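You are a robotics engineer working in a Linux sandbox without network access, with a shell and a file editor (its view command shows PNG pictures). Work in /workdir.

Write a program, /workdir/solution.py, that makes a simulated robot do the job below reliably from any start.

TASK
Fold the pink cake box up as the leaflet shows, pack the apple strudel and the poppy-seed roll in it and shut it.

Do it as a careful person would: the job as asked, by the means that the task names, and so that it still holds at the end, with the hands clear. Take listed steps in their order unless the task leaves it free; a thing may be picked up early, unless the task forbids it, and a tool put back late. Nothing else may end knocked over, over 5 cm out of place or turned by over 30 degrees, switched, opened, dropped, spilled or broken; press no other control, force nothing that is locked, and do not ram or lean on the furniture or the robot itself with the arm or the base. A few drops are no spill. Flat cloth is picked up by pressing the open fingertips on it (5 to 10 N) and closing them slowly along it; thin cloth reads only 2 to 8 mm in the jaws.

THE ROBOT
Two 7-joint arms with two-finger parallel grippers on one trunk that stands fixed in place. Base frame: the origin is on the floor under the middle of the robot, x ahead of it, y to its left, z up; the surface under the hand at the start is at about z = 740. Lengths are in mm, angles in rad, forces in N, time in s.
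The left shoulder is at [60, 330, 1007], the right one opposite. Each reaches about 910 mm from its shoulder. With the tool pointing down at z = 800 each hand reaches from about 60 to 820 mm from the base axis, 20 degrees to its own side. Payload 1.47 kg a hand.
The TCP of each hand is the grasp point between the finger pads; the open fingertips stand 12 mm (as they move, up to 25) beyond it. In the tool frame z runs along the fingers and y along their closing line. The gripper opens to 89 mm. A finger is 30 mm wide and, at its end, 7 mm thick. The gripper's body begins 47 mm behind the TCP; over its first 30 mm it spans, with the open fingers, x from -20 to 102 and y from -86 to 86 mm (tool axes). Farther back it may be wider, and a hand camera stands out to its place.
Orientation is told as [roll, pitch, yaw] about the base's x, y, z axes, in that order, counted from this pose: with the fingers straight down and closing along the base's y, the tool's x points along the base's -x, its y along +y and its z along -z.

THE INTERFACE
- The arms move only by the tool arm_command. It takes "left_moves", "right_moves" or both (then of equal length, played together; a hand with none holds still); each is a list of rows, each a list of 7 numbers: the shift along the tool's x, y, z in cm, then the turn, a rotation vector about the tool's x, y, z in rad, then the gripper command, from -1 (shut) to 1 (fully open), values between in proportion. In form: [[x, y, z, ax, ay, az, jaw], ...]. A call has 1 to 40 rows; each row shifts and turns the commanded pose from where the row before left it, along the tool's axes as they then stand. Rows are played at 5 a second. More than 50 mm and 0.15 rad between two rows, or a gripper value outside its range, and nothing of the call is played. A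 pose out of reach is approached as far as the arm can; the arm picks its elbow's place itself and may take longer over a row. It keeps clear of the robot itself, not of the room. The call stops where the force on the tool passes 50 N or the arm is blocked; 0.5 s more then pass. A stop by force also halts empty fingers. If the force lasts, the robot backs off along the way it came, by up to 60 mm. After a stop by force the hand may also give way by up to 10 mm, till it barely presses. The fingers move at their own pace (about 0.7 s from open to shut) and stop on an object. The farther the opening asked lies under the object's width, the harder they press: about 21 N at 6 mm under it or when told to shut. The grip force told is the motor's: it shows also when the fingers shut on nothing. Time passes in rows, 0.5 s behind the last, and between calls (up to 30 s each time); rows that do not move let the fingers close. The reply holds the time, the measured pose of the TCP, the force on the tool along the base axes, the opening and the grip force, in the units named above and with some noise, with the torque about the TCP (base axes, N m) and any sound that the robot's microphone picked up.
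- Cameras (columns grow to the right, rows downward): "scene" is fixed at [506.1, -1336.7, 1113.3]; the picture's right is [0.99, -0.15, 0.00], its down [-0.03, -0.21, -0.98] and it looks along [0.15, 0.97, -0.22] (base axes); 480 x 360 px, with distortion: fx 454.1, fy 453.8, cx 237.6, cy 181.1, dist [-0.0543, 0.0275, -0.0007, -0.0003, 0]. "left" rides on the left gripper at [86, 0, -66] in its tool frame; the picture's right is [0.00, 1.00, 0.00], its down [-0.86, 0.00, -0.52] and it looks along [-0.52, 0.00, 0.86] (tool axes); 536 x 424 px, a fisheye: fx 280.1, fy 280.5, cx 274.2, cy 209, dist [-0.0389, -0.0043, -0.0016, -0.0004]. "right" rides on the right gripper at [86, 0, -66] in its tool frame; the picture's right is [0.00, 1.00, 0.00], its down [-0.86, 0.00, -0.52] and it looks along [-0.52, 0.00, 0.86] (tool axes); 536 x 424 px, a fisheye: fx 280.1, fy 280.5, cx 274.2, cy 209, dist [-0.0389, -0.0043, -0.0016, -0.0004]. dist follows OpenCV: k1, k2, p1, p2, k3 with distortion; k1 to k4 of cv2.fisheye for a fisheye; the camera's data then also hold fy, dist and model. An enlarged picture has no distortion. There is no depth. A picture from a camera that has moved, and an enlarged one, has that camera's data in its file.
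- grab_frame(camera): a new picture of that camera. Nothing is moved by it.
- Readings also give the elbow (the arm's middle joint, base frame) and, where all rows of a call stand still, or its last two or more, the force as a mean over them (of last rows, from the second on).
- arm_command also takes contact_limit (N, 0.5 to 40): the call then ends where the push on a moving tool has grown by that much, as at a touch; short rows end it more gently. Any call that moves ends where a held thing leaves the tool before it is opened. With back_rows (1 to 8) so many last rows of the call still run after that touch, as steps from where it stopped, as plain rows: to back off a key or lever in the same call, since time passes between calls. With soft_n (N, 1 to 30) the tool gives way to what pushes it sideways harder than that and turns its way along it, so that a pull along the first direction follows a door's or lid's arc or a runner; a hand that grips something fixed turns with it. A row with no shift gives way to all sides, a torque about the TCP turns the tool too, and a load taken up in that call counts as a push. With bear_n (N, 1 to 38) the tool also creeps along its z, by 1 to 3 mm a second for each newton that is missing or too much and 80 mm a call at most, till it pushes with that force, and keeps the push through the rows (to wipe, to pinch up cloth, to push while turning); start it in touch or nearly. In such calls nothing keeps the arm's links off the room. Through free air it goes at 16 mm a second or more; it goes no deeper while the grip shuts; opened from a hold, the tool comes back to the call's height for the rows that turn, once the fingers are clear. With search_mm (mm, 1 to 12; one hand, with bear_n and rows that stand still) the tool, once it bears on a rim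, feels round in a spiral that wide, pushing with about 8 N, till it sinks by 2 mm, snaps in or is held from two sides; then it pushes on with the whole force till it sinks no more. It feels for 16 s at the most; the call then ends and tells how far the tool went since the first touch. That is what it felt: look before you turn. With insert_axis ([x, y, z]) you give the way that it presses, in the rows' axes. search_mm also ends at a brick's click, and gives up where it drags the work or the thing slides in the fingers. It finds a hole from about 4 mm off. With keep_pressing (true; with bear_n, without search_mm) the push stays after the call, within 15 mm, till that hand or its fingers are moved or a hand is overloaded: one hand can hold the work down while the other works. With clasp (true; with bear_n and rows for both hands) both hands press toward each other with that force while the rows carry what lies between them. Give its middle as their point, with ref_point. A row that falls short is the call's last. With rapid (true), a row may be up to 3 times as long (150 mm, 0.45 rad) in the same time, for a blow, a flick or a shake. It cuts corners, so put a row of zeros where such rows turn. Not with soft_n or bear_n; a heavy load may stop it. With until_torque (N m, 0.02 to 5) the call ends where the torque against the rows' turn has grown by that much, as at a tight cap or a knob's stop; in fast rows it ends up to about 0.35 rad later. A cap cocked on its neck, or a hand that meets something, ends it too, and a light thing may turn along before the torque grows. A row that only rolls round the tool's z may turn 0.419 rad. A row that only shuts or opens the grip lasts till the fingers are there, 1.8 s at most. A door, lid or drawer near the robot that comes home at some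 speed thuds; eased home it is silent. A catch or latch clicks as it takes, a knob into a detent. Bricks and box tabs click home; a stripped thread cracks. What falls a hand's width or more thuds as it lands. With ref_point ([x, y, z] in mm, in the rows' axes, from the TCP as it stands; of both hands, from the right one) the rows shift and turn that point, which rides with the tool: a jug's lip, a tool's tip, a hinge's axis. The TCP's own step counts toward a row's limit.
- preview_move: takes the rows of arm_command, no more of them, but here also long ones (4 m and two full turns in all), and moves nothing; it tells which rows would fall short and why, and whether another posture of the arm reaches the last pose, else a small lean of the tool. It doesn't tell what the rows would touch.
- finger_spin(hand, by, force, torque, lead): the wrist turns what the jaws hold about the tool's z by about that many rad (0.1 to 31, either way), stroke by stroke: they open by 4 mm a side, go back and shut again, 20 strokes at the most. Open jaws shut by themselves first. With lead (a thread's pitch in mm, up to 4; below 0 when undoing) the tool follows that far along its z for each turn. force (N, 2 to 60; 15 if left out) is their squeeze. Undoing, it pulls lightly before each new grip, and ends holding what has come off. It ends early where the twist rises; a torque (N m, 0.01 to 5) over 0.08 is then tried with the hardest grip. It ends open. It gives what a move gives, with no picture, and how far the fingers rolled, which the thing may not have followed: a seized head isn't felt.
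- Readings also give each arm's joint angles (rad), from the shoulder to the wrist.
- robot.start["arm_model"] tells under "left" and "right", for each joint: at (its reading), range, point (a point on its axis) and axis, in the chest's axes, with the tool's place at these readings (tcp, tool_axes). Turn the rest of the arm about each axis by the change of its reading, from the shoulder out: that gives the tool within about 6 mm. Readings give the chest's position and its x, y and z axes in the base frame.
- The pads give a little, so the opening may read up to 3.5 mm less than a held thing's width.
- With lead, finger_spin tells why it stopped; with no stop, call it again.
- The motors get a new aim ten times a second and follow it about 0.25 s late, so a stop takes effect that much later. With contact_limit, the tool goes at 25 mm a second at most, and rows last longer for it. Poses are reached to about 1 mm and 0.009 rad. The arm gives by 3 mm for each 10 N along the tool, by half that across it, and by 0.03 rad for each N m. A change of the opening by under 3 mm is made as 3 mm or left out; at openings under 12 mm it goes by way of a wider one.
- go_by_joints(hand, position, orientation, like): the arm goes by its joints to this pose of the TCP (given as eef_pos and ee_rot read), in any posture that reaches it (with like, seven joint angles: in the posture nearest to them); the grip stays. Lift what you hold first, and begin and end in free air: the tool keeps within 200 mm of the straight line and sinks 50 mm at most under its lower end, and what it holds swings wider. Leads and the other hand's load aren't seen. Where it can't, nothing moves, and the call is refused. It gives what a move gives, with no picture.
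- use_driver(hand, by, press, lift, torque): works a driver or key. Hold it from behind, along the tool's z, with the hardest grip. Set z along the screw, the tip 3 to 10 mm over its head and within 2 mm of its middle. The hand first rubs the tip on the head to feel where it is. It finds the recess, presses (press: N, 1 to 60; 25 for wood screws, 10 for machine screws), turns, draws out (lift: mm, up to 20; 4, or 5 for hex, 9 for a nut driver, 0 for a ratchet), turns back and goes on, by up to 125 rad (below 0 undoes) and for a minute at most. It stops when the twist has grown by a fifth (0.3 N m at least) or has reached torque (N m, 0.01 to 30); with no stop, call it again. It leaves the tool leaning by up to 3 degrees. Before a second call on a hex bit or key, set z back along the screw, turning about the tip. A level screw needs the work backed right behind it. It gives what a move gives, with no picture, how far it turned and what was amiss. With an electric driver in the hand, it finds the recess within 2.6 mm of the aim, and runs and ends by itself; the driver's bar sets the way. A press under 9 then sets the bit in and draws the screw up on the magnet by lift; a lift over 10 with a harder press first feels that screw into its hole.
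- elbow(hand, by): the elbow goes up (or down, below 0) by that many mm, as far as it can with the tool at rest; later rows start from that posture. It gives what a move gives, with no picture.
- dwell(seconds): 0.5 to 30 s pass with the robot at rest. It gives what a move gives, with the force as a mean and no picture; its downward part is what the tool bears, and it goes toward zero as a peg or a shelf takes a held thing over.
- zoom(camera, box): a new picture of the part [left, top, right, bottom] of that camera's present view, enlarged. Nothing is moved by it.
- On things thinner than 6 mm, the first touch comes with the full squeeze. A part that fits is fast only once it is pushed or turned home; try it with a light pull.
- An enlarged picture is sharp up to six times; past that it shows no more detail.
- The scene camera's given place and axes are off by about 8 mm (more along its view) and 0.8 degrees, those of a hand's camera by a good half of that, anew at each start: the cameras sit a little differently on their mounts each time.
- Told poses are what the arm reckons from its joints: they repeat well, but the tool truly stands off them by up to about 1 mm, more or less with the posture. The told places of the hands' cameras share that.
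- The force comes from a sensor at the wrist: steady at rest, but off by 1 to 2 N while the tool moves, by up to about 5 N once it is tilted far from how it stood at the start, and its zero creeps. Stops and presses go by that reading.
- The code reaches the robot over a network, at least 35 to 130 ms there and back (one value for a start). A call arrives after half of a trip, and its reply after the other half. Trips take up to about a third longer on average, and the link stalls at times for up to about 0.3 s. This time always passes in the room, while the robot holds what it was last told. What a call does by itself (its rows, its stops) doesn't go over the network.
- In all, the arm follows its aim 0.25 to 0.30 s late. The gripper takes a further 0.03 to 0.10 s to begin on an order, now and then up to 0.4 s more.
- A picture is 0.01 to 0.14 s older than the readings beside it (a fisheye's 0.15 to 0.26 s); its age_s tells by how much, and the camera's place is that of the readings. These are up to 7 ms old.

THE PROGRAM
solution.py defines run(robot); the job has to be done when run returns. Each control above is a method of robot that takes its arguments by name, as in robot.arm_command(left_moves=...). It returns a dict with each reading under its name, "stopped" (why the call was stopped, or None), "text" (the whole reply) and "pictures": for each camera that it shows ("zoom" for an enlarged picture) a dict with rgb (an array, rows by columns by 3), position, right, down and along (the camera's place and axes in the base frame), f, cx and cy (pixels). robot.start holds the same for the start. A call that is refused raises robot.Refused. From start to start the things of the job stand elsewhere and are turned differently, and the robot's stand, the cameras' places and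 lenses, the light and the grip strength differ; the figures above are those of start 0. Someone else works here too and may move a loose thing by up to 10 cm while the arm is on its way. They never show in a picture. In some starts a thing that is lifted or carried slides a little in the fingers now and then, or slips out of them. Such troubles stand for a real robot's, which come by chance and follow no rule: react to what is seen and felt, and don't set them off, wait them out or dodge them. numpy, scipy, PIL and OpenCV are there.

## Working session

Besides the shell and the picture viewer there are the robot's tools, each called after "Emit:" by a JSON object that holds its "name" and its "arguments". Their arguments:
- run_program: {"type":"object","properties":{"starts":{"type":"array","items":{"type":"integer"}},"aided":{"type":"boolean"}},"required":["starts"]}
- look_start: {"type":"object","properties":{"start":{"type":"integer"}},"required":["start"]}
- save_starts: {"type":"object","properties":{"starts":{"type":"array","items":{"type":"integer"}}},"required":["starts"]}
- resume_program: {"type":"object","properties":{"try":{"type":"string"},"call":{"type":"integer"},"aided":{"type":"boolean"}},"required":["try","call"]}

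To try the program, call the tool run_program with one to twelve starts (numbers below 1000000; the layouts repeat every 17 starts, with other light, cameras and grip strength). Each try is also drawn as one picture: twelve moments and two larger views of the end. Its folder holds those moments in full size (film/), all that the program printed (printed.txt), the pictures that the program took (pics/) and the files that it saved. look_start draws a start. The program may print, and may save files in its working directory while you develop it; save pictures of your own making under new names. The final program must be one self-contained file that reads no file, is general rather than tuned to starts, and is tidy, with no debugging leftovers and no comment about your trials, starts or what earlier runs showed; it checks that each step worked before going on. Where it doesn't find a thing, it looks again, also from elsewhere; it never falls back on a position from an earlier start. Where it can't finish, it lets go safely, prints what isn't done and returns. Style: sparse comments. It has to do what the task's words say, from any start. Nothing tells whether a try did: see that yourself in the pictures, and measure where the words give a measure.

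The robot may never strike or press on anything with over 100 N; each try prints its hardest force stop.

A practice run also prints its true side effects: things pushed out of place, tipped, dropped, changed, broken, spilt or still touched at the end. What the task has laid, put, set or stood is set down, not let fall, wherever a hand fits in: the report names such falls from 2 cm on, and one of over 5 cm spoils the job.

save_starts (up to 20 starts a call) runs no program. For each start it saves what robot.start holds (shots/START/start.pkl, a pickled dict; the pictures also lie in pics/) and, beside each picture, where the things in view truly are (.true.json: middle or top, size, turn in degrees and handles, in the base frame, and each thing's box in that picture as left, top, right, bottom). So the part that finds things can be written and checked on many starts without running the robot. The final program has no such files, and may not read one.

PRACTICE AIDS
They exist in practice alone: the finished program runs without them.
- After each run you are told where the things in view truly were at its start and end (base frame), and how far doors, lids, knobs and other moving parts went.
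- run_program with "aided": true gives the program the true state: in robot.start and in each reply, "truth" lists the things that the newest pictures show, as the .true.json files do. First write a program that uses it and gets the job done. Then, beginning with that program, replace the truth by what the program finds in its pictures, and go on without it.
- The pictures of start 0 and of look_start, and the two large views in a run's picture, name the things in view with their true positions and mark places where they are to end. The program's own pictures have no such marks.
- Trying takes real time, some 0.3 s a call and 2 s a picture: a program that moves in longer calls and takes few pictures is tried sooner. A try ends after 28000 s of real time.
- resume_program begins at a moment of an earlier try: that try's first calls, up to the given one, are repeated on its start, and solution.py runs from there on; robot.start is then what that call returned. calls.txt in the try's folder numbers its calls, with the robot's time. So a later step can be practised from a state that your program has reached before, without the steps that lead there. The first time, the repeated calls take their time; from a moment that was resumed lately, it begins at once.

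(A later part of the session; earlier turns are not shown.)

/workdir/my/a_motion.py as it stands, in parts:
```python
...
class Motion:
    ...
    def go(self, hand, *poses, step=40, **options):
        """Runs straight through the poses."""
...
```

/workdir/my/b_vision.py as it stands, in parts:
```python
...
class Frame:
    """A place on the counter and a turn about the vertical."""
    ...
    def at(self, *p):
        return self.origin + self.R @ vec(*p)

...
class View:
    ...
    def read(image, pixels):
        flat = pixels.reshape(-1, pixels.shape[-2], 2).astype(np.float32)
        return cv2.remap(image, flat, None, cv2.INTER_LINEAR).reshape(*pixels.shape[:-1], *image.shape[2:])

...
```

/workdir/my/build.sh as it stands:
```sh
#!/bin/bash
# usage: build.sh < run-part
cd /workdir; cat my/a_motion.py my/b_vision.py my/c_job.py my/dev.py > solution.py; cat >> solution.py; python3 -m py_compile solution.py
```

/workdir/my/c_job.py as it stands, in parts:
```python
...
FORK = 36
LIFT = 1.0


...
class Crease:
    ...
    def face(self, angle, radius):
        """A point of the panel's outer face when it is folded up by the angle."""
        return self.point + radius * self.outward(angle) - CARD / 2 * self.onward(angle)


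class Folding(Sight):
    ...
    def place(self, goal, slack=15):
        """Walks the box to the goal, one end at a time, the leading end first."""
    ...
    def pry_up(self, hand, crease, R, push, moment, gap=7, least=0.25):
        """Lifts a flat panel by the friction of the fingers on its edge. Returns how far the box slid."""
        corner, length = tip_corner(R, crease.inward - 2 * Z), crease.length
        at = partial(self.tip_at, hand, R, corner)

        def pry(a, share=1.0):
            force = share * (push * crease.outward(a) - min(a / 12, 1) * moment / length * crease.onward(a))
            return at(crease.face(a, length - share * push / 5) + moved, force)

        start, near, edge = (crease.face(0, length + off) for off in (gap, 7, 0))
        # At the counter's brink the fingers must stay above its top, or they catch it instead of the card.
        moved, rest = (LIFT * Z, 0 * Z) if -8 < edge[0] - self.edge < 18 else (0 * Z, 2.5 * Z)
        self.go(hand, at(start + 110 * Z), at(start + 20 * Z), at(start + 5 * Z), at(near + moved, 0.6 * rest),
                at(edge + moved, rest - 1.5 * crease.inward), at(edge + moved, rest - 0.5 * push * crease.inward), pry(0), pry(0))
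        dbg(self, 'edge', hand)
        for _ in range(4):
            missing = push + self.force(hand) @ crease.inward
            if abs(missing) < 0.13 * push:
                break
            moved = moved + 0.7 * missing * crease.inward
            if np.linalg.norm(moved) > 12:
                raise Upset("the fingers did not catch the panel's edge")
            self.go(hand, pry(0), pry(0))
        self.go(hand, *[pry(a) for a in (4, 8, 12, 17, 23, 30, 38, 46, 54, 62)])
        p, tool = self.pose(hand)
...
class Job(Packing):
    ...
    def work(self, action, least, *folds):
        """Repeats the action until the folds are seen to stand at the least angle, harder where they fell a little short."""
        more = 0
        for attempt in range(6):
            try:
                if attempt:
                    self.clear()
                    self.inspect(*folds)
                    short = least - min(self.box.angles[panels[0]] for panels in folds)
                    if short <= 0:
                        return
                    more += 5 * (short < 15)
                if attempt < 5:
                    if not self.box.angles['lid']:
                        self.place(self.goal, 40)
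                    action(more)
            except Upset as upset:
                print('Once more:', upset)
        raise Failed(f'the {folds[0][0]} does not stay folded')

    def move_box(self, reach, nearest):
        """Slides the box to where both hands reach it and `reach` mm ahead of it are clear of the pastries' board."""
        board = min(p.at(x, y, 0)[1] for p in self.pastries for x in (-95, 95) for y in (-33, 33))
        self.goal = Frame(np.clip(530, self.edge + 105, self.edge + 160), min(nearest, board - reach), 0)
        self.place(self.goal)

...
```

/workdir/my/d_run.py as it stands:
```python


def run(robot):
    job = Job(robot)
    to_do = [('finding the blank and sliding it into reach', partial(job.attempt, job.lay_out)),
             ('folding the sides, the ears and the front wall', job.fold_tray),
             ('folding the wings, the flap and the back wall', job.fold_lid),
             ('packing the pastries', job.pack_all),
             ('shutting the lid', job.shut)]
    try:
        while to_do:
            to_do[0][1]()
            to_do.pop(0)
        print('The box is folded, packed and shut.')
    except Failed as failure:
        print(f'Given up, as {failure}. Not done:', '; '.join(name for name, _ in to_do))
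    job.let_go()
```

Emit:
{"name": "resume_program", "arguments": {"try": "065_start6", "call": 188, "aided": true}}

```text
start 6: the program ran to its end; ended at 426 s after 72 calls; force stops 0; side effects: cake box lid is still touched; picture: runs/069_start6/film.png
truly, at the start (base frame, mm): pink cake box middle [588.0, -74.0, 741.0], turned -169.0 degrees; apple strudel middle [830.0, 161.0, 769.0], turned -180.0 degrees; pink cake box inside top [589.0, -76.0, 743.0], turned -169.0 degrees; poppy-seed roll middle [746.0, 161.0, 769.0], turned -180.0 degrees; pink cake box right side middle [475.0, -95.0, 741.0], turned to 0.0 degrees (shut 90.0, open 0.0); pink cake box right back ear middle [497.0, -214.0, 741.0], turned to 0.0 degrees (shut 90.0, open 0.0); pink cake box inner wall middle [556.0, 98.0, 741.0], turned to 0.0 degrees (shut 90.0, open 0.0); pink cake box right front ear middle [452.0, 25.0, 741.0], turned to -0.0 degrees (shut 90.0, open 0.0); pink cake box back wall middle [611.0, -193.0, 741.0], turned to -0.0 degrees (shut 90.0, open 0.0); pink cake box wall top middle [561.0, 71.0, 741.0], turned to -0.0 degrees (shut 90.0, open 0.0); pink cake box right lid wing middle [528.0, -329.0, 741.0], turned to 0.0 degrees (shut 90.0, open 0.0); pink cake box front wall middle [566.0, 45.0, 741.0], turned to -0.0 degrees (shut 90.0, open 0.0); pink cake box lid middle [632.0, -306.0, 741.0], turned to 0.0 degrees (shut 90.0, open 0.0); pink cake box left side middle [702.0, -53.0, 741.0], turned to 0.0 degrees (shut 90.0, open 0.0); pink cake box left back ear middle [724.0, -171.0, 741.0], turned to 0.0 degrees (shut 90.0, open 0.0); pink cake box left front ear middle [679.0, 67.0, 741.0], turned to -0.0 degrees (shut 90.0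, open 0.0)
truly, at the end (base frame, mm): pink cake box middle [532.0, -126.0, 742.0], turned -178.0 degrees; apple strudel middle [830.0, 161.0, 769.0], turned -180.0 degrees; poppy-seed roll middle [746.0, 161.0, 769.0], turned -180.0 degrees; pink cake box lid middle [541.0, -362.0, 741.0], turned to 0.1 degrees (shut 90.0, open 0.0); pink cake box right lid wing middle [436.0, -370.0, 741.0], turned to 0.0 degrees (shut 90.0, open 0.0); pink cake box left lid wing middle [647.0, -362.0, 742.0], turned to 0.4 degrees (shut 90.0, open 0.0); pink cake box back wall middle [537.0, -247.0, 741.0], turned to -0.1 degrees (shut 90.0, open 0.0); pink cake box lid flap middle [545.0, -473.0, 742.0], turned to 0.2 degrees (shut 90.0, open 0.0); pink cake box left back ear middle [600.0, -219.0, 765.0], turned to 84.8 degrees (shut 90.0, open 0.0); pink cake box right back ear middle [472.0, -224.0, 765.0], turned to 84.8 degrees (shut 90.0, open 0.0); pink cake box right side middle [441.0, -130.0, 766.0], turned to 90.5 degrees (shut 90.0, open 0.0); pink cake box left side middle [624.0, -123.0, 766.0], turned to 90.5 degrees (shut 90.0, open 0.0); pink cake box inner wall middle [529.0, -37.0, 765.0], turned to 85.5 degrees (shut 90.0, open 0.0); cake box leaflet middle [963.0, -204.0, 873.0], turned -76.0 degrees
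truly, parts that move: pink cake box right side turns from 90 (shut) to 0 (open) degrees: 0 at the start, 0 to 90.5 on the way, 90.5 at the end; pink cake box right back ear turns from 90 (shut) to 0 (open) degrees: 0 at the start, 0 to 84.8 on the way, 84.8 at the end; pink cake box inner wall turns from 90 (shut) to 0 (open) degrees: 0 at the start, 0 to 85.5 on the way, 85.5 at the end; pink cake box right front ear turns from 90 (shut) to 0 (open) degrees: -0 at the start, -0 to -0 on the way, -0 at the end; pink cake box back wall turns from 90 (shut) to 0 (open) degrees: -0 at the start, -0.1 to -0 on the way, -0.1 at the end; pink cake box wall top turns from 90 (shut) to 0 (open) degrees: -0 at the start, -0 to 93.7 on the way, 93.6 at the end; pink cake box right lid wing turns from 90 (shut) to 0 (open) degrees: 0 at the start, 0 to 0.4 on the way, 0 at the end; pink cake box front wall turns from 90 (shut) to 0 (open) degrees: -0 at the start, -0 to 89.4 on the way, 89.4 at the end
lean 40
362 hold p=[  39.7 -226.4   30.2] e=[10.1 -2.8 17. ] F=[ 5.2 -0.2 23.1] w=0.0 Rbear=85 Rside=90 Lbear=85 walltop=94 Lside=90 innerwall=85 fwall=89 |533 -126 2
    v1 pink  share=1.02 doubt=1.1 err=[-0.8 -0.9  0. ]
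corner [  4.5  -4.2 -28.8]
(-100, 4) corner [-100.3 -204.9    4.3] F [ 0.2 -0.2  0.1] [-0.2  0.   0. ]
(-100, 3) corner [-100.3 -204.8    3.2] F [ 0.2 -0.3  0.3] [-0.2  0.   0. ]
(-100, 2) corner [-100.5 -205.2    2.8] F [ 0.4 -1.   1.6] [-0.2  0.   0. ]
(-100, 1) corner [-100.5 -205.2    2.6] F [-0.8  0.3  3.3] [-0.2  0.1 -0. ]
(-100, 0) corner [-100.4 -205.4    2.5] F [-1.3  1.3  4.7] [-0.3  0.1 -0. ]
(-122, 4) corner [-122.2 -205.3    4.1] F [ 0.2 -0.  -0.3] [-0.2  0.   0. ]
(-122, 3) corner [-122.4 -205.     3.3] F [ 0.3  0.1 -0.3] [-0.2  0.   0. ]
(-122, 2) corner [-121.8 -205.1    2.9] F [ 0.7 -0.7  1.3] [-0.3 -0.1  0.1]
(-122, 1) corner [-121.7 -205.3    2.4] F [0.1 1.5 3.2] [-0.2  0.   0. ]
(-122, 0) corner [-121.7 -205.3    2.4] F [0.4 0.2 3.3] [-0.3 -0.  -0. ]
(-122, -1) corner [-121.9 -205.6    2.2] F [0.1 0.1 4.1] [-0.3 -0.1  0.1]
(-129, 4) corner [-129.2 -205.5    3.5] F [ 0.4 -0.3  0. ] [-0.2  0.   0. ]
(-129, 3) corner [-129.4 -205.2    2.9] F [ 0.1 -0.3 -0.1] [-0.2  0.   0. ]
(-129, 2) corner [-128.4 -205.2    2.2] F [-0.  -0.2 -0.1] [-0.2  0.   0. ]
(-129, 1) corner [-129.1 -205.7    0.6] F [ 0.3  0.1 -0.2] [-0.2  0.   0. ]
(-129, 0) corner [-129.2 -205.5    0.1] F [ 0.3 -0.1 -0.1] [-0.2  0.   0. ]
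(-129, -1) corner [-129.5 -205.2   -0.7] F [ 0.4 -0.1 -0.3] [-0.2  0.   0. ]
(-129, -2) corner [-129.  -205.9   -1.5] F [ 0.2 -0.  -0.2] [-0.2  0.   0. ]
(-129, -3) corner [-129.2 -205.4   -3.5] F [-1.5 -0.3 -0.6] [-0.1  0.1 -0. ]
(-136, 4) corner [-135.8 -205.8    4.1] F [ 0.3 -0.3 -0.3] [-0.2  0.   0. ]
(-136, 3) corner [-136.  -205.6    3.2] F [ 0.4 -0.3 -0.5] [-0.2  0.   0. ]
(-136, 2) corner [-136.  -205.6    2.4] F [ 0.3 -0.2 -0.5] [-0.2  0.   0. ]
(-136, 1) corner [-135.9 -205.9    0.6] F [ 0.4 -0.2 -0.2] [-0.2  0.   0. ]
(-136, 0) corner [-136.1 -205.8   -0.3] F [ 0.5 -0.3  0. ] [-0.2  0.   0. ]
(-136, -1) corner [-136.2 -205.4   -0.8] F [ 0.5 -0.5 -0.3] [-0.2  0.   0. ]
(-136, -2) corner [-136.1 -205.8   -2. ] F [ 0.2 -0.5 -0.2] [-0.2  0.   0. ]
(-136, -3) corner [-135.6 -206.5   -3.5] F [ 0.3 -0.5 -0.3] [-0.2  0.   0. ]
```

```bash
cd /workdir; python3 - <<'EOF'
s=open('my/c_job.py').read()
a=s.index("        start, near, edge = (crease"); b=s.index("        for _ in range(4):\n            missing = push")
s=s[:a]+'''        start, edge, moved = crease.face(0, length + gap), crease.face(0, length), 0 * Z
        self.go(hand, at(start + 110 * Z), at(start + 20 * Z), at(start + 5 * Z), at(crease.face(0, length + 7), 1.5 * Z),
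                at(edge, 2.5 * Z - 1.5 * crease.inward), at(edge, 2.5 * Z - 0.5 * push * crease.inward), pry(0), pry(0))
'''+s[b:]
s=s.replace("LIFT = 1.0\n","")
s=s.replace('''        self.goal = Frame(np.clip(530, self.edge + 105, self.edge + 160), min(nearest, board - reach), 0)
''','''        # A panel that ends flush with the counter gives the fingers no purchase: it must overhang or lie well inside.
        self.goal = Frame(self.edge + (105 if self.edge > 385 else 178), min(nearest, board - reach), 0)
''')
s=s.replace("self.place(self.goal, 40)","self.place(self.goal, 12 if attempt else 25)")
open('my/c_job.py','w').write(s)
EOF
my/build.sh < my/d_run.py
```

```text
(no output)
```

Emit:
{"name": "run_program", "arguments": {"starts": [6,4], "aided": true}}

```text
start 6: the program ran to its end; ended at 827 s after 471 calls; force stops 0; side effects: none; picture: runs/070_start6/film.png
truly, at the start (base frame, mm): pink cake box middle [588.0, -74.0, 741.0], turned -169.0 degrees; apple strudel middle [830.0, 161.0, 769.0], turned -180.0 degrees; pink cake box inside top [589.0, -76.0, 743.0], turned -169.0 degrees; poppy-seed roll middle [746.0, 161.0, 769.0], turned -180.0 degrees; pink cake box right side middle [475.0, -95.0, 741.0], turned to 0.0 degrees (shut 90.0, open 0.0); pink cake box right back ear middle [497.0, -214.0, 741.0], turned to 0.0 degrees (shut 90.0, open 0.0); pink cake box inner wall middle [556.0, 98.0, 741.0], turned to 0.0 degrees (shut 90.0, open 0.0); pink cake box right front ear middle [452.0, 25.0, 741.0], turned to -0.0 degrees (shut 90.0, open 0.0); pink cake box back wall middle [611.0, -193.0, 741.0], turned to -0.0 degrees (shut 90.0, open 0.0); pink cake box wall top middle [561.0, 71.0, 741.0], turned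 to -0.0 degrees (shut 90.0, open 0.0); pink cake box right lid wing middle [528.0, -329.0, 741.0], turned to 0.0 degrees (shut 90.0, open 0.0); pink cake box front wall middle [566.0, 45.0, 741.0], turned to -0.0 degrees (shut 90.0, open 0.0); pink cake box lid middle [632.0, -306.0, 741.0], turned to 0.0 degrees (shut 90.0, open 0.0); pink cake box left side middle [702.0, -53.0, 741.0], turned to 0.0 degrees (shut 90.0, open 0.0); pink cake box left back ear middle [724.0, -171.0, 741.0], turned to 0.0 degrees (shut 90.0, open 0.0); pink cake box left front ear middle [679.0, 67.0, 741.0], turned to -0.0 degrees (shut 90.0, open 0.0)
truly, at the end (base frame, mm): apple strudel middle [850.0, 180.0, 769.0], turned -166.0 degrees; pink cake box lid flap middle [517.0, -346.0, 935.0], turned to 78.6 degrees (shut 90.0, open 0.0); pink cake box right lid wing middle [429.0, -299.0, 857.0], turned to 89.9 degrees (shut 90.0, open 0.0); pink cake box lid middle [516.0, -312.0, 844.0], turned to 28.0 degrees (shut 90.0, open 0.0); pink cake box left lid wing middle [603.0, -297.0, 857.0], turned to 91.0 degrees (shut 90.0, open 0.0); pink cake box back wall middle [515.0, -244.0, 754.0], turned to 30.5 degrees (shut 90.0, open 0.0)
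truly, parts that move: pink cake box right side turns from 90 (shut) to 0 (open) degrees: 0 at the start, -0.1 to 157.7 on the way, 90.2 at the end; pink cake box right back ear turns from 90 (shut) to 0 (open) degrees: 0 at the start, -68.3 to 165.1 on the way, 85.4 at the end; pink cake box inner wall turns from 90 (shut) to 0 (open) degrees: 0 at the start, 0 to 109.3 on the way, 85.5 at the end; pink cake box right front ear turns from 90 (shut) to 0 (open) degrees: -0 at the start, -68.4 to 164.8 on the way, 89.6 at the end; pink cake box back wall turns from 90 (shut) to 0 (open) degrees: -0 at the start, -0.2 to 69.5 on the way, 30.5 at the end; pink cake box wall top turns from 90 (shut) to 0 (open) degrees: -0 at the start, -0 to 98 on the way, 93.6 at the end; pink cake box right lid wing turns from 90 (shut) to 0 (open) degrees: 0 at the start, 0 to 155.7 on the way, 89.9 at the end; pink cake box front wall turns from 90 (shut) to 0 (open) degrees: -0 at the start, -0.1 to 90.8 on the way, 89.4 at the end
11 (left hand): the force on the tool changed by as much as was asked; the commanded pose now lies on the row's line, as far along as the tool got
623 down p=[ -0.3 -41.6  33.1] e=[ 0.   0.2 -0.4] F=[ 0.4 -0.  -1.7] w=45.6 lid=28 Rbear=85 bwall=30 Lbear=86 |513 -126 1
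    v38 pink  share=0.99 doubt=1.1 err=[0.1 1.1 0.1] inner wall=90/86
    v39 poppy share=0.87 doubt=1.3 err=[1.9 1.7 0. ] -0
    v40 pink  share=0.99 doubt=1.1 err=[0.  1.  0.1] inner wall=90/86
    v41 apple share=0.87 doubt=1.3 err=[-0.9  4.4  0. ] 1
    v41 apple share=0.57 doubt=1.8 err=[ -1.2   8.2 -14. ] 1
    v42 apple share=0.66 doubt=1.1 err=[-0.6  0.4  0. ] 0
   grip 47.2 3.8 [-0.1  0.6  2.3]
  STOP stopped in row 5 (left hand): the held thing left the tool; the commanded pose is now the measured one
   grip 45.6 0.0 [ 0.2  0.1 -0.5]
   grip 45.6 0.0 [ 0.   0.1 -0.6]
Once more: the pastry is not in the fingers
    v43 pink  share=0.98 doubt=1.1 err=[0.4 1.  0.1] inner wall=90/86
    v44 apple share=0.83 doubt=1.3 err=[-1.4  4.3  0. ] 0
    v44 apple share=0.55 doubt=1.7 err=[ -1.9   8.4 -14. ] 0
    v45 apple share=0.66 doubt=1.1 err=[-0.5  0.3  0. ] 0
   grip 47.2 3.8 [0.1 0.3 2. ]
  STOP stopped in row 4 (left hand): the held thing left the tool; the commanded pose is now the measured one
   grip 45.6 0.1 [ 0.2  0.1 -0.4]
   grip 45.6 0.0 [ 0.2  0.3 -0.5]
Once more: the pastry is not in the fingers
    v46 pink  share=0.97 doubt=1.1 err=[0.1 0.8 0.1] inner wall=90/86
    v47 apple share=0.84 doubt=1.3 err=[-1.   3.9  0. ] -0
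    v47 apple share=0.60 doubt=1.6 err=[ -1.6   7.9 -14. ] -0
    v48 apple share=0.67 doubt=1.1 err=[-0.   0.2  0. ] -0
   grip 46.8 3.4 [-0.2  0.4  1.8]
  STOP stopped in row 5 (left hand): the held thing left the tool; the commanded pose is now the measured one
   grip 45.6 0.0 [ 0.1  0.3 -0.5]
   grip 45.6 0.0 [ 0.   0.2 -0.5]
Once more: the pastry is not in the fingers
    v49 pink  share=0.99 doubt=1.1 err=[-0.1  1.3  0.1] inner wall=90/86
    v50 apple share=0.86 doubt=1.4 err=[-1.4  3.7  0. ] -0
    v50 apple share=0.60 doubt=1.6 err=[ -1.8   7.2 -14. ] -0
    v51 apple share=0.67 doubt=1.1 err=[-0.2 -0.4  0. ] -0
   grip 46.8 3.6 [-0.2  0.3  2. ]
  STOP stopped in row 4 (left hand): the held thing left the tool; the commanded pose is now the measured one
   grip 45.6 0.1 [-0.3  0.5 -0.6]
   grip 45.6 0.0 [-0.2  0.5 -0.4]
Once more: the pastry is not in the fingers
Given up, as a step kept going wrong. Not done: packing the pastries; shutting the lid

start 4: the program ran to its end; ended at 954 s after 518 calls; force stops 0; side effects: none; picture: runs/070_start4/film.png
truly, at the start (base frame, mm): pink cake box middle [573.0, -182.0, 741.0], turned 139.0 degrees; apple strudel middle [565.0, 192.0, 769.0], turned -145.0 degrees; pink cake box inside top [572.0, -183.0, 743.0], turned 139.0 degrees; poppy-seed roll middle [496.0, 143.0, 769.0], turned -145.0 degrees; cooling board middle [530.0, 167.0, 747.0], turned -145.0 degrees; pink cake box right back ear middle [407.0, -198.0, 741.0], turned to 0.0 degrees (shut 90.0, open 0.0); pink cake box right side middle [485.0, -107.0, 741.0], turned to 0.0 degrees (shut 90.0, open 0.0); pink cake box back wall middle [494.0, -274.0, 741.0], turned to -0.0 degrees (shut 90.0, open 0.0); pink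 cake box right lid wing middle [337.0, -294.0, 741.0], turned to 0.0 degrees (shut 90.0, open 0.0); pink cake box right front ear middle [565.0, -14.0, 741.0], turned to -0.0 degrees (shut 90.0, open 0.0); pink cake box lid middle [419.0, -361.0, 741.0], turned to 0.0 degrees (shut 90.0, open 0.0); pink cake box front wall middle [652.0, -90.0, 741.0], turned to -0.0 degrees (shut 90.0, open 0.0); pink cake box left back ear middle [582.0, -348.0, 741.0], turned to 0.0 degrees (shut 90.0, open 0.0); pink cake box left side middle [661.0, -257.0, 741.0], turned to 0.0 degrees (shut 90.0, open 0.0); pink cake box wall top middle [670.0, -70.0, 741.0], turned to -0.0 degrees (shut 90.0, open 0.0); pink cake box inner wall middle [687.0, -49.0, 741.0], turned to 0.0 degrees (shut 90.0, open 0.0)
truly, at the end (base frame, mm): pink cake box middle [541.0, -130.0, 741.0], turned -179.0 degrees; apple strudel middle [542.0, -97.0, 758.0], turned -90.0 degrees; pink cake box inside top [541.0, -132.0, 743.0], turned -179.0 degrees; poppy-seed roll middle [543.0, -173.0, 758.0], turned -90.0 degrees; cooling board middle [530.0, 167.0, 747.0], turned -145.0 degrees; pink cake box right back ear middle [479.0, -225.0, 765.0], turned to 89.4 degrees (shut 90.0, open 0.0); pink cake box back wall middle [543.0, -228.0, 766.0], turned to 87.4 degrees (shut 90.0, open 0.0)
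truly, parts that move: pink cake box right back ear turns from 90 (shut) to 0 (open) degrees: 0 at the start, -68.5 to 168 on the way, 89.4 at the end; pink cake box right side turns from 90 (shut) to 0 (open) degrees: 0 at the start, 0 to 157.7 on the way, 90.4 at the end; pink cake box back wall turns from 90 (shut) to 0 (open) degrees: -0 at the start, -0.2 to 90.5 on the way, 87.4 at the end; pink cake box right lid wing turns from 90 (shut) to 0 (open) degrees: 0 at the start, 0 to 156 on the way, 88.6 at the end; pink cake box right front ear turns from 90 (shut) to 0 (open) degrees: -0 at the start, -68.6 to 166.7 on the way, 89.6 at the end; pink cake box lid turns from 90 (shut) to 0 (open) degrees: 0 at the start, -0.1 to 92.8 on the way, 92.8 at the end; pink cake box front wall turns from 90 (shut) to 0 (open) degrees: -0 at the start, -0 to 90.7 on the way, 89.4 at the end; pink cake box left back ear turns from 90 (shut) to 0 (open) degrees: 0 at the start, -76.8 to 163.3 on the way, 89.4 at the end
e, as far along as the tool got
788 down p=[  1.7 -41.9  31.6] e=[-0.2  0.1 -0.5] F=[ 0.3  0.2 -1.3] w=46.4 lid=30 Lbear=87 bwall=31 Rbear=87 |541 -129 1
    v49 pink  share=0.99 doubt=1.1 err=[-1.3  2.6 -0.5] near back ear=81/87 far back ear=81/87
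    v50 poppy share=0.89 doubt=1.4 err=[-0.3 -1.3  0. ] -0
    v51 pink  share=0.98 doubt=1.1 err=[-1.2  2.8 -0.6] near back ear=81/87 far back ear=81/87
    v52 apple share=0.88 doubt=1.3 err=[-4.2  0.4  0. ] 0
    v52 apple share=0.53 doubt=1.9 err=[ -6.2   4.  -14. ] 1
    v53 apple share=0.78 doubt=1.1 err=[-2.9 -0.4  0. ] -0
   grip 46.4 2.3 [0.6 0.4 2.1]
    v54 apple share=0.75 doubt=1.0 err=[1.3 1.4 2. ] -0
    v54 pink  share=0.75 doubt=1.4 err=[-1.8 -1.3 -0.9]
845 down p=[ 0.4 31.8 30.4] e=[ 0.4 -0.2  1.1] F=[ 0.2 -0.  -0.3] w=46.4  |541 -129 1
    v55 pink  share=1.00 doubt=1.1 err=[-1.2  2.8 -0.6] near back ear=81/87 far back ear=81/87
    v56 apple share=0.83 doubt=1.5 err=[-6.1 -1.5  0. ] -0
    v57 pink  share=0.99 doubt=1.1 err=[-1.3  2.7 -0.5] near back ear=82/87 far back ear=81/87
    v58 pink  share=0.84 doubt=0.6 err=[-5.  -3.  -0.5]
892 lid up p=[   0.6 -165.7   80.3] e=[ 0.6 -0.  -0. ] F=[-0.3 -0.4  0.4] w=0.0 lid=37 bwall=42 |541 -129 1
895 wall up p=[  0.5 -80.8  95.4] e=[ 0.5 -0.4  0.6] F=[-0.  -0.6  1.3] w=0.0 lid=54 Lbear=90 bwall=90 Rbear=90 |541 -129 1
896 lid down p=[  0.3 -73.1  89.9] e=[ 0.3 -0.3  0.3] F=[ 0.4 -1.6  1.9] w=0.0 lid=65 |541 -129 1
902 forked p=[ -0.2  87.4 122.5] e=[-0.2  0.4 -0. ] F=[0.1 0.1 1.1] w=36.1 lid=71 |541 -129 1
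906 backed p=[  -0.4 -123.4   57.1] e=[-0.4 -0.2 -0. ] F=[-0.4  0.1  0.5] w=0.0  |541 -129 1
908 bent p=[ -0.   72.5 111.5] e=[-0.   0.3 -0.2] F=[-0.1  2.   1.5] w=36.1 lidflap=100 lid=77 bwall=86 |541 -130 1
909 tucked p=[ 0.3 80.2 85.9] e=[ 0.3  0.6 -0.2] F=[0.3 1.6 1.2] w=36.1 lidflap=102 lid=84 |541 -130 1
911 free p=[ 0.1 96.3 84. ] e=[ 0.1  0.6 -0. ] F=[0.  0.6 1.3] w=35.7 lidflap=93 lid=86 bwall=90 |541 -130 1
934 pressed p=[-0.5 97.5 64.6] e=[ 0.3 -0.2  1.9] F=[0.6 0.4 4. ] w=36.1 lidflap=88 lid=92 |541 -130 1
936 released p=[-0.4 94.3 85.2] e=[-0.4 -0.3 -0.1] F=[0.1 0.7 0.6] w=35.7 bwall=87 |541 -130 1
936 unbacked p=[  -0.4 -137.6   57.2] e=[-0.4  0.6  0.1] F=[-0.2  0.3  0.9] w=0.0  |541 -130 1
    v59 pink  share=0.98 doubt=1.5 err=[-1.7  0.  -0.4] flap=82/87 near back ear=81/89 far back ear=81/89
    v60 pink  share=0.95 doubt=1.1 err=[ 1.2  2.6 -0.6] lid=88/93 near back ear=81/89 far back ear=81/89
The box is folded, packed and shut.
```

```bash
cd /workdir; cut -c1-170 runs/070_start4/printed.txt | head -125; echo ======; grep -n "Once\|SOUND\|down p\|pinched\|!" runs/070_start6/printed.txt | cut -c1-200
```

```text
    v2 apple share=0.89 doubt=2.2 err=[-6.4 -7.9  0. ] 0
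    v2 poppy share=0.84 doubt=2.7 err=[-5.7 -5.7  0. ] 0
    v5 pink  share=0.95 doubt=1.3 err=[-1.1  1.4 -0.5] mount=[-0.8  5.4  6.2 -0.2 -0.4 -0. ]
42 dragged p=[ 173.3 -239.2   26. ] e=[ 0.6 -0.2  1.2] F=[-1.8 -0.1  3.7] w=0.0  |613 -206 -29
    v6 pink  share=0.98 doubt=0.7 err=[-0.6  1.5 -0.5]
60 dragged p=[-126.4   81.5   26. ] e=[3.  1.8 4.9] F=[1.9 0.9 6. ] w=0.0  |546 -193 -20
    v7 pink  share=0.96 doubt=0.7 err=[-1.4  1.9 -0.7]
78 dragged p=[  99.8 -267.5   25.9] e=[0.6 0.3 1.2] F=[-2.9  0.2  5.4] w=0.0  |571 -201 -14
    v8 pink  share=0.96 doubt=0.6 err=[-0.6  2.2 -0.5]
96 dragged p=[-59.5 117.2  26.2] e=[3.1 0.7 4.5] F=[ 2.8 -0.   6.1] w=0.0  |537 -199 -9
    v9 pink  share=0.99 doubt=0.7 err=[-0.9  2.5 -1.2]
113 dragged p=[  57.4 -274.9   26.2] e=[ 0.4 -0.4  1.7] F=[-2.5 -0.4  5. ] w=0.0  |548 -201 -7
    v10 pink  share=0.97 doubt=0.6 err=[-0.6  2.4 -0.4]
129 dragged p=[  31.9 -276.3   26.1] e=[ 0.7 -0.1  1.8] F=[-1.8 -0.1  5.9] w=0.0  |557 -203 -5
    v11 pink  share=0.97 doubt=0.6 err=[-0.8  2.8 -0.5]
146 dragged p=[-27.4 128.4  26.2] e=[2.2 0.3 4.2] F=[2.1 0.2 4.9] w=0.0  |543 -201 -3
    v12 pink  share=0.97 doubt=0.6 err=[-1.5  2.2 -0.5]
    v15 pink  share=0.99 doubt=1.2 err=[-2.4 -1.4 -0.3] mount=[-2.6 -4.  -0.9  0.  -0.5  0.2]
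    v16 pink  share=0.96 doubt=0.6 err=[-1.4  2.2 -0.5]
194 hold p=[32.7 43.  31. ] e=[12.  -4.4 27.6] F=[ 5.6  0.7 26.1] w=0.0  |542 -201 -3
    v17 pink  share=0.97 doubt=1.1 err=[ 0.   1.2 -0.7]
Once more: the fingers did not catch the panel's edge
    v18 pink  share=0.97 doubt=0.6 err=[-0.9  2.1 -0.5]
219 dragged p=[  18.6 -277.3   26.1] e=[ 0.3 -0.5  1.8] F=[-2.4 -0.1  4.6] w=0.0  |546 -202 -2
    v19 pink  share=0.96 doubt=0.6 err=[-0.7  2.5 -0.5]
240 hold p=[32.3 42.8 31.2] e=[12.1 -3.7 27.3] F=[ 5.   1.5 26. ] w=0.0  |546 -202 -2
    v20 pink  share=1.00 doubt=1.1 err=[-0.1  1.7 -0.7]
Once more: the fingers did not catch the panel's edge
    v21 pink  share=0.96 doubt=0.6 err=[-1.6  2.1 -1.2]
266 dragged p=[ -8.4 130.6  26. ] e=[2.9 0.8 3.9] F=[2.3 0.5 5. ] w=0.0  |540 -202 0
    v22 pink  share=0.97 doubt=0.6 err=[-1.6  2.3 -1.2]
286 hold p=[32.3 42.7 31.1] e=[12.2 -3.8 26.7] F=[ 6.8  0.7 25.8] w=0.0  |540 -202 0
    v23 pink  share=1.01 doubt=1.1 err=[-1.1  1.3 -1.3]
Once more: the fingers did not catch the panel's edge
    v24 pink  share=0.97 doubt=0.6 err=[-1.2  2.6 -1.1]
316 hold p=[32.5 42.7 31.1] e=[11.8 -4.3 26.4] F=[ 7.5 -1.2 24.5] w=0.0  |539 -202 0
    v25 pink  share=1.00 doubt=1.1 err=[-1.   1.6 -1.2]
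324 pried p=[-116.    23.    66.5] e=[-4.4  0.9  0.4] F=[-12.1  -1.7   9.8] w=0.0 7.5 Rside=58 |541 -202 0
335 over p=[-51.  -40.6  43.8] e=[0.3 1.6 3.1] F=[-3.4  2.4  8.4] w=0.0 Rfear=-69 Rside=158 Rbear=-68 |541 -202 0
    v26 pink  share=0.98 doubt=0.7 err=[-0.8  2.1 -0.4] 
359 hold p=[-27.   42.4  31. ] e=[ 0.4 -7.9 21.3] F=[-6.5  1.7 25.1] w=0.0 Rfear=-36 Rside=91 Rbear=-36 |541 -202 0
    v27 pink  share=0.96 doubt=1.1 err=[-1.   3.4 -0.4]
366 pried p=[114.7  23.4  66.7] e=[ 9.5 -1.8 10.8] F=[ 9.9 -0.9  9. ] w=0.0 5.6 Lside=61 |540 -202 0
377 over p=[ 49.4 -41.3  42.3] e=[ 8.1 -0.6 10.8] F=[ 6.9 -0.1 12.6] w=0.0 Lbear=-77 Lside=160 Lfear=-77 |541 -202 0
    v28 pink  share=0.98 doubt=0.7 err=[-0.5  2.1 -0.6] 
399 hold p=[-27.6  42.3  30.9] e=[ 5.4 -6.  22.7] F=[-2.   1.9 25.9] w=0.0 Lbear=-42 Lside=92 Lfear=-42 |540 -202 0
    v29 pink  share=1.06 doubt=0.9 err=[ 0.3  0.9 -0.9]
406 ear p=[-70.8 -63.3  46. ] e=[ 0.5  0.7 -0.4] F=[ 0.4 -0.1  0.1] w=0.0 Rside=82 Rbear=168 |540 -202 0
415 ear p=[ 71.5 -64.2  45.8] e=[ 0.2 -0.2 -0.6] F=[-0.8  0.1  0.2] w=0.0 Lbear=163 Rbear=87 Lside=83 |541 -202 0
    v30 pink  share=0.99 doubt=0.7 err=[-0.7  2.3 -0.5] near back ear=81/87 far back ear=81/87
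442 hold p=[ -0.5 -53.4  29.3] e=[ 7.6 -0.3 15.6] F=[-0.9 -0.5 25.2] w=0.0 Lbear=87 |540 -202 0
    v31 pink  share=0.95 doubt=0.7 err=[-3.9 -1.4 -0.4]
450 ear p=[-66.7  65.7  45.5] e=[ 0.1  0.1 -0.9] F=[0.9 0.6 0.1] w=0.0 Rfear=167 |540 -202 0
459 ear p=[63.2 68.5 46.4] e=[0.2 0.4 0.5] F=[-0.2  0.2  0.7] w=0.0 Rfear=86 Lfear=159 |540 -202 0
    v32 pink  share=0.99 doubt=0.7 err=[-1.2  2.4 -0.5] near front ear=90/86 near back ear=81/87 far back ear=81/87
489 hold p=[  0.1 -54.1  29.2] e=[ 7.9 -0.9 15.4] F=[-0.3 -0.3 25. ] w=0.0 Lfear=84 |540 -202 0
    v33 pink  share=0.84 doubt=1.0 err=[-3.7  0.2  0.1]
495 pried p=[  5.9 173.6  71.1] e=[2.9 6.1 2.7] F=[0.7 7.9 6. ] w=0.0 4.4 innerwall=19 walltop=40 |540 -203 0
501 front up p=[  5.7  66.8 104.2] e=[ 0.4 -0.3  1.8] F=[1.4 1.4 2.7] w=0.0 Rfear=94 innerwall=14 fwall=91 Lfear=93 |540 -203 0
504 open p=[ 5.3 82.1 88.8] e=[-0.6 -2.6  3.3] F=[ 0.5 -0.6  4. ] w=44.1 Rfear=96 Rside=84 walltop=62 Lside=85 Lfear=95 |540 -203 0
  STOP stopped in row 6 (left hand): the held thing left the tool; the commanded pose is now the measured one
512 down p=[ 9.  96.9 41.1] e=[ 0.3 -1.2  0.1] F=[-0.7 -1.5  0.8] w=17.1 Rfear=90 Rside=90 innerwall=93 walltop=76 fwall=89 Lside=90 Lfear=90 |542 -193 -1 z=744.0 tilt=1
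  SOUND heard: click, click
515 pinched p=[ 9.1 94.  31.7] e=[ 7.9 -4.6 24.4] F=[-2.4  4.6 29.7] w=9.1 innerwall=99 walltop=81 |543 -200 0
519 seated p=[ 7.5 88.8 76. ] e=[ 5.5 -7.7 22.6] F=[ 1.1 -1.7 25.4] w=0.0 innerwall=84 walltop=95 |542 -199 0
    v34 pink  share=1.00 doubt=0.9 err=[-1.   2.3 -1.1] wall top=90/95 inner wall=90/84 near back ear=81/87 far back ear=81/87
540 dragged p=[ -0.1 125.4  26. ] e=[ 0.5 -0.   2.5] F=[-1.9 -2.9  7.9] w=0.0 innerwall=86 walltop=93 |541 -141 1
    v35 pink  share=0.99 doubt=0.9 err=[-0.8  1.6 -0.7] near back ear=81/86 far back ear=81/87
558 dragged p=[ 1.5 71.7 26. ] e=[0.8 0.5 2.5] F=[-0.7 -0.9  5.9] w=0.0  |540 -129 1
    v36 pink  share=0.99 doubt=1.0 err=[-1.   1.1 -0.5] near back ear=81/86 far back ear=81/86
581 hold p=[  39.2 -226.    29. ] e=[12.2 -2.4 18.4] F=[ 5.7 -0.4 25. ] w=0.0  |540 -129 1
    v37 pink  share=0.97 doubt=1.1 err=[-1.4 -2.6 -0.2]
588 pried p=[-111.7 -198.7   58.5] e=[-13.6  -3.4   4.7] F=[-15.3   4.5   9.7] w=0.0 3.9 Rlidwing=50 |541 -129 1
600 over p=[ -58.4 -201.7   43.7] e=[-1.2 -2.1  4.1] F=[-1.3 -1.4  3.9] w=0.0 Rlidwing=156 |541 -129 1
    v38 pink  share=1.00 doubt=1.0 err=[-1.   2.1 -0.8] near back ear=81/86 far back ear=81/86
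624 hold p=[ -28.8 -186.    31.2] e=[-0.4 -7.9 26.4] F=[-6.3  2.7 25.5] w=0.0 Rlidwing=91 |540 -129 1
    v39 pink  share=0.89 doubt=0.9 err=[ 2.7  1.4 -0.4]
631 pried p=[ 106.1 -201.8   59.2] e=[ 9.  -1.7 10.3] F=[10.8 -0.6  7.7] w=0.0 4.6 Llidwing=58 |541 -129 1
642 over p=[  53.9 -251.    42.2] e=[2.1 0.1 3.3] F=[3.  0.7 2.4] w=0.0 Llidwing=157 |541 -129 1
    v40 pink  share=1.00 doubt=1.0 err=[-1.5  1.9 -0.9] near back ear=81/86 far back ear=81/86
666 hold p=[ -29.5 -186.8   31. ] e=[ 5.9 -3.1 25.7] F=[-1.3  7.4 25. ] w=0.0 Llidwing=91 |541 -129 1
    v41 pink  share=0.99 doubt=1.3 err=[ 0.8 -2.1 -0.4]
672 pried p=[ -18.1 -349.1   60.1] e=[ 2.  -9.3  7.9] F=[ -1.8 -10.5  11.1] w=0.0 4.9 lidflap=61 |541 -129 1
683 over p=[ -17.8 -305.5   53.3] e=[ 0.4 -1.2  0.6] F=[ 0.2 -2.2  0.9] w=0.0 lidflap=137 |541 -129 1
    v42 pink  share=0.99 doubt=1.1 err=[-0.8  1.2 -0.9] near back ear=81/86 far back ear=81/86
709 hold p=[-17.4  37.4  30.9] e=[ 6.  -1.8 17.8] F=[-1.5  5.5 22.6] w=0.0 lidflap=79 |541 -129 1
    v43 pink  share=0.86 doubt=1.4 err=[ 1.1  1.  -0.4]
717 pried p=[  -2.5 -245.9  186.1] e=[ 0.5 -2.   5.2] F=[ 0.4 -4.5  6.8] w=0.0 2.5 lid=62 |541 -129 1
726 lid up p=[  -0.2 -185.5   50.5] e=[-0.2 -1.9  0.2] F=[-1.  -3.6  1. ] w=0.0 lid=66 bwall=8 |541 -129 1
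730 wall up p=[  -0.1 -115.3   98.3] e=[-0.1 -3.2  2.5] F=[-1.7 -6.2  3.3] w=0.0 Llidwing=89 lid=59 Rlidwing=89 Lbear=93 bwall=67 Rbear=93 |541 -129 1
    v44 pink  share=0.84 doubt=1.2 err=[-1.3  1.8 -0.6] lid=38/30 near back ear=81/87 near wing=94/89 far back ear=81/87 far wing=95/89
    v45 pink  share=0.99 doubt=1.1 err=[-1.1  1.9 -0.5] near back ear=81/87 far back ear=81/87
    v46 poppy share=0.79 doubt=1.6 err=[ 2.1 -6.6  0. ] 0
    v46 poppy share=0.51 doubt=1.9 err=[  3.7  -6.9 -14. ] -0
    v47 poppy share=0.87 doubt=1.1 err=[-1.7 -0.7  0. ] -0
   grip 46.7 2.5 [0.8 0.1 2.4]
    v48 poppy share=0.49 doubt=2.9 err=[-5.8  1.7  1. ] 0
    v48 pink  share=0.98 doubt=1.3 err=[-2.3 -2.3 -0.6]
  STOP stopped in row 11 (left hand): the force on the tool changed by as much as was asked; the commanded pose now lies on the row's line, as far along as the tool got
788 down p=[  1.7 -41.9  31.6] e=[-0.2  0.1 -0.5] F=[ 0.3  0.2 -1.3] w=46.4 lid=30 Lbear=87 bwall=31 Rbear=87 |541 -129 1
    v49 pink  share=0.99 doubt=1.1 err=[-1.3  2.6 -0.5] near back ear=81/87 far back ear=81/87
    v50 poppy share=0.89 doubt=1.4 err=[-0.3 -1.3  0. ] -0
    v51 pink  share=0.98 doubt=1.1 err=[-1.2  2.8 -0.6] near back ear=81/87 far back ear=81/87
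    v52 apple share=0.88 doubt=1.3 err=[-4.2  0.4  0. ] 0
    v52 apple share=0.53 doubt=1.9 err=[ -6.2   4.  -14. ] 1
    v53 apple share=0.78 doubt=1.1 err=[-2.9 -0.4  0. ] -0
   grip 46.4 2.3 [0.6 0.4 2.1]
    v54 apple share=0.75 doubt=1.0 err=[1.3 1.4 2. ] -0
    v54 pink  share=0.75 doubt=1.4 err=[-1.8 -1.3 -0.9]
845 down p=[ 0.4 31.8 30.4] e=[ 0.4 -0.2  1.1] F=[ 0.2 -0.  -0.3] w=46.4  |541 -129 1
    v55 pink  share=1.00 doubt=1.1 err=[-1.2  2.8 -0.6] near back ear=81/87 far back ear=81/87
    v56 apple share=0.83 doubt=1.5 err=[-6.1 -1.5  0. ] -0
    v57 pink  share=0.99 doubt=1.1 err=[-1.3  2.7 -0.5] near back ear=82/87 far back ear=81/87
    v58 pink  share=0.84 doubt=0.6 err=[-5.  -3.  -0.5]
892 lid up p=[   0.6 -165.7   80.3] e=[ 0.6 -0.  -0. ] F=[-0.3 -0.4  0.4] w=0.0 lid=37 bwall=42 |541 -129 1
895 wall up p=[  0.5 -80.8  95.4] e=[ 0.5 -0.4  0.6] F=[-0.  -0.6  1.3] w=0.0 lid=54 Lbear=90 bwall=90 Rbear=90 |541 -129 1
896 lid down p=[  0.3 -73.1  89.9] e=[ 0.3 -0.3  0.3] F=[ 0.4 -1.6  1.9] w=0.0 lid=65 |541 -129 1
902 forked p=[ -0.2  87.4 122.5] e=[-0.2  0.4 -0. ] F=[0.1 0.1 1.1] w=36.1 lid=71 |541 -129 1
906 backed p=[  -0.4 -123.4   57.1] e=[-0.4 -0.2 -0. ] F=[-0.4  0.1  0.5] w=0.0  |541 -129 1
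908 bent p=[ -0.   72.5 111.5] e=[-0.   0.3 -0.2] F=[-0.1  2.   1.5] w=36.1 lidflap=100 lid=77 bwall=86 |541 -130 1
909 tucked p=[ 0.3 80.2 85.9] e=[ 0.3  0.6 -0.2] F=[0.3 1.6 1.2] w=36.1 lidflap=102 lid=84 |541 -130 1
911 free p=[ 0.1 96.3 84. ] e=[ 0.1  0.6 -0. ] F=[0.  0.6 1.3] w=35.7 lidflap=93 lid=86 bwall=90 |541 -130 1
934 pressed p=[-0.5 97.5 64.6] e=[ 0.3 -0.2  1.9] F=[0.6 0.4 4. ] w=36.1 lidflap=88 lid=92 |541 -130 1
936 released p=[-0.4 94.3 85.2] e=[-0.4 -0.3 -0.1] F=[0.1 0.7 0.6] w=35.7 bwall=87 |541 -130 1
936 unbacked p=[  -0.4 -137.6   57.2] e=[-0.4  0.6  0.1] F=[-0.2  0.3  0.9] w=0.0  |541 -130 1
======
39:337 down p=[ 4.5 91.8 37.5] e=[-4.1 -5.3 -3.3] F=[-0.2 -9.2 -5.3] w=11.2 innerwall=107 Rfear=90 walltop=70 Lfear=90 Rside=90 Lside=90 |515 -198 0
40:  SOUND heard: click, click
41:340 pinched p=[ 5.4 92.3 32.4] e=[ 3.5 -5.6 24.1] F=[-6.6  5.4 32.3] w=9.2 innerwall=100 walltop=80 |515 -198 0
77:623 down p=[ -0.3 -41.6  33.1] e=[ 0.   0.2 -0.4] F=[ 0.4 -0.  -1.7] w=45.6 lid=28 Rbear=85 bwall=30 Lbear=86 |513 -126 1
88:Once more: the pastry is not in the fingers
97:Once more: the pastry is not in the fingers
106:Once more: the pastry is not in the fingers
115:Once more: the pastry is not in the fingers
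```

```bash
cd /workdir; ls; ls my runs | head -150; wc -l my/*.py
```

```text
__pycache__
my
pics
runs
shots
solution.py
start0
my:
a_motion.py
all_left_0.png
all_left_1.png
all_right_0.png
all_right_1.png
all_scene_0.png
all_scene_1.png
b_vision.py
blank.png
build.sh
c_job.py
c_job_old.py
c_job_v2.py
cam.py
d_run.py
data.py
dev.py
full.py
geo.py
kin.py
lay.py
leaf.png
lib0.py
lib0_old.py
m.png
m2.png
mk.py
mont.py
r1.py
state.py
t1.py
t2.py
t3.py
t4.py
t5.py
t6.py
vis.py
x.py

runs:
002_start7
003_start2
004_start7
005_start6
006_start6
007_start0
008_start0
009_start0
010_start0
011_start0
012_start0
013_start0
014_start0
015_start0
016_start0
017_start0
018_start0
019_start0
020_start0
021_start0
022_start0
023_start0
024_start0
025_start0
026_start0
027_start8
028_start8
029_start8
030_start8
031_start8
032_start8
033_start8
034_start8
035_start8
036_start8
037_start8
038_start8
039_start8
040_start8
041_start8
042_start8
043_start8
044_start8
045_start8
046_start8
047_start8
048_start8
049_start8
050_start8
051_start0
052_start0
053_start0
054_start0
055_start0
055_start15
056_start15
057_start0
057_start6
058_start15
058_start8
059_start25
059_start32
060_start0
061_start0
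061_start6
062_start0
063_start0
064_start0
065_start14
065_start6
066_start14
067_start14
068_start6
069_start6
070_start4
070_start6
   226 my/a_motion.py
   301 my/b_vision.py
   654 my/c_job.py
   164 my/c_job_old.py
   294 my/c_job_v2.py
    22 my/cam.py
    17 my/d_run.py
     8 my/data.py
    90 my/dev.py
     8 my/full.py
    18 my/geo.py
    35 my/kin.py
    27 my/lay.py
   140 my/lib0.py
   140 my/lib0_old.py
    11 my/mk.py
    13 my/mont.py
    29 my/r1.py
     8 my/state.py
    18 my/t1.py
    26 my/t2.py
    27 my/t3.py
     6 my/t4.py
    24 my/t5.py
    11 my/t6.py
    34 my/vis.py
    56 my/x.py
  2407 total
```

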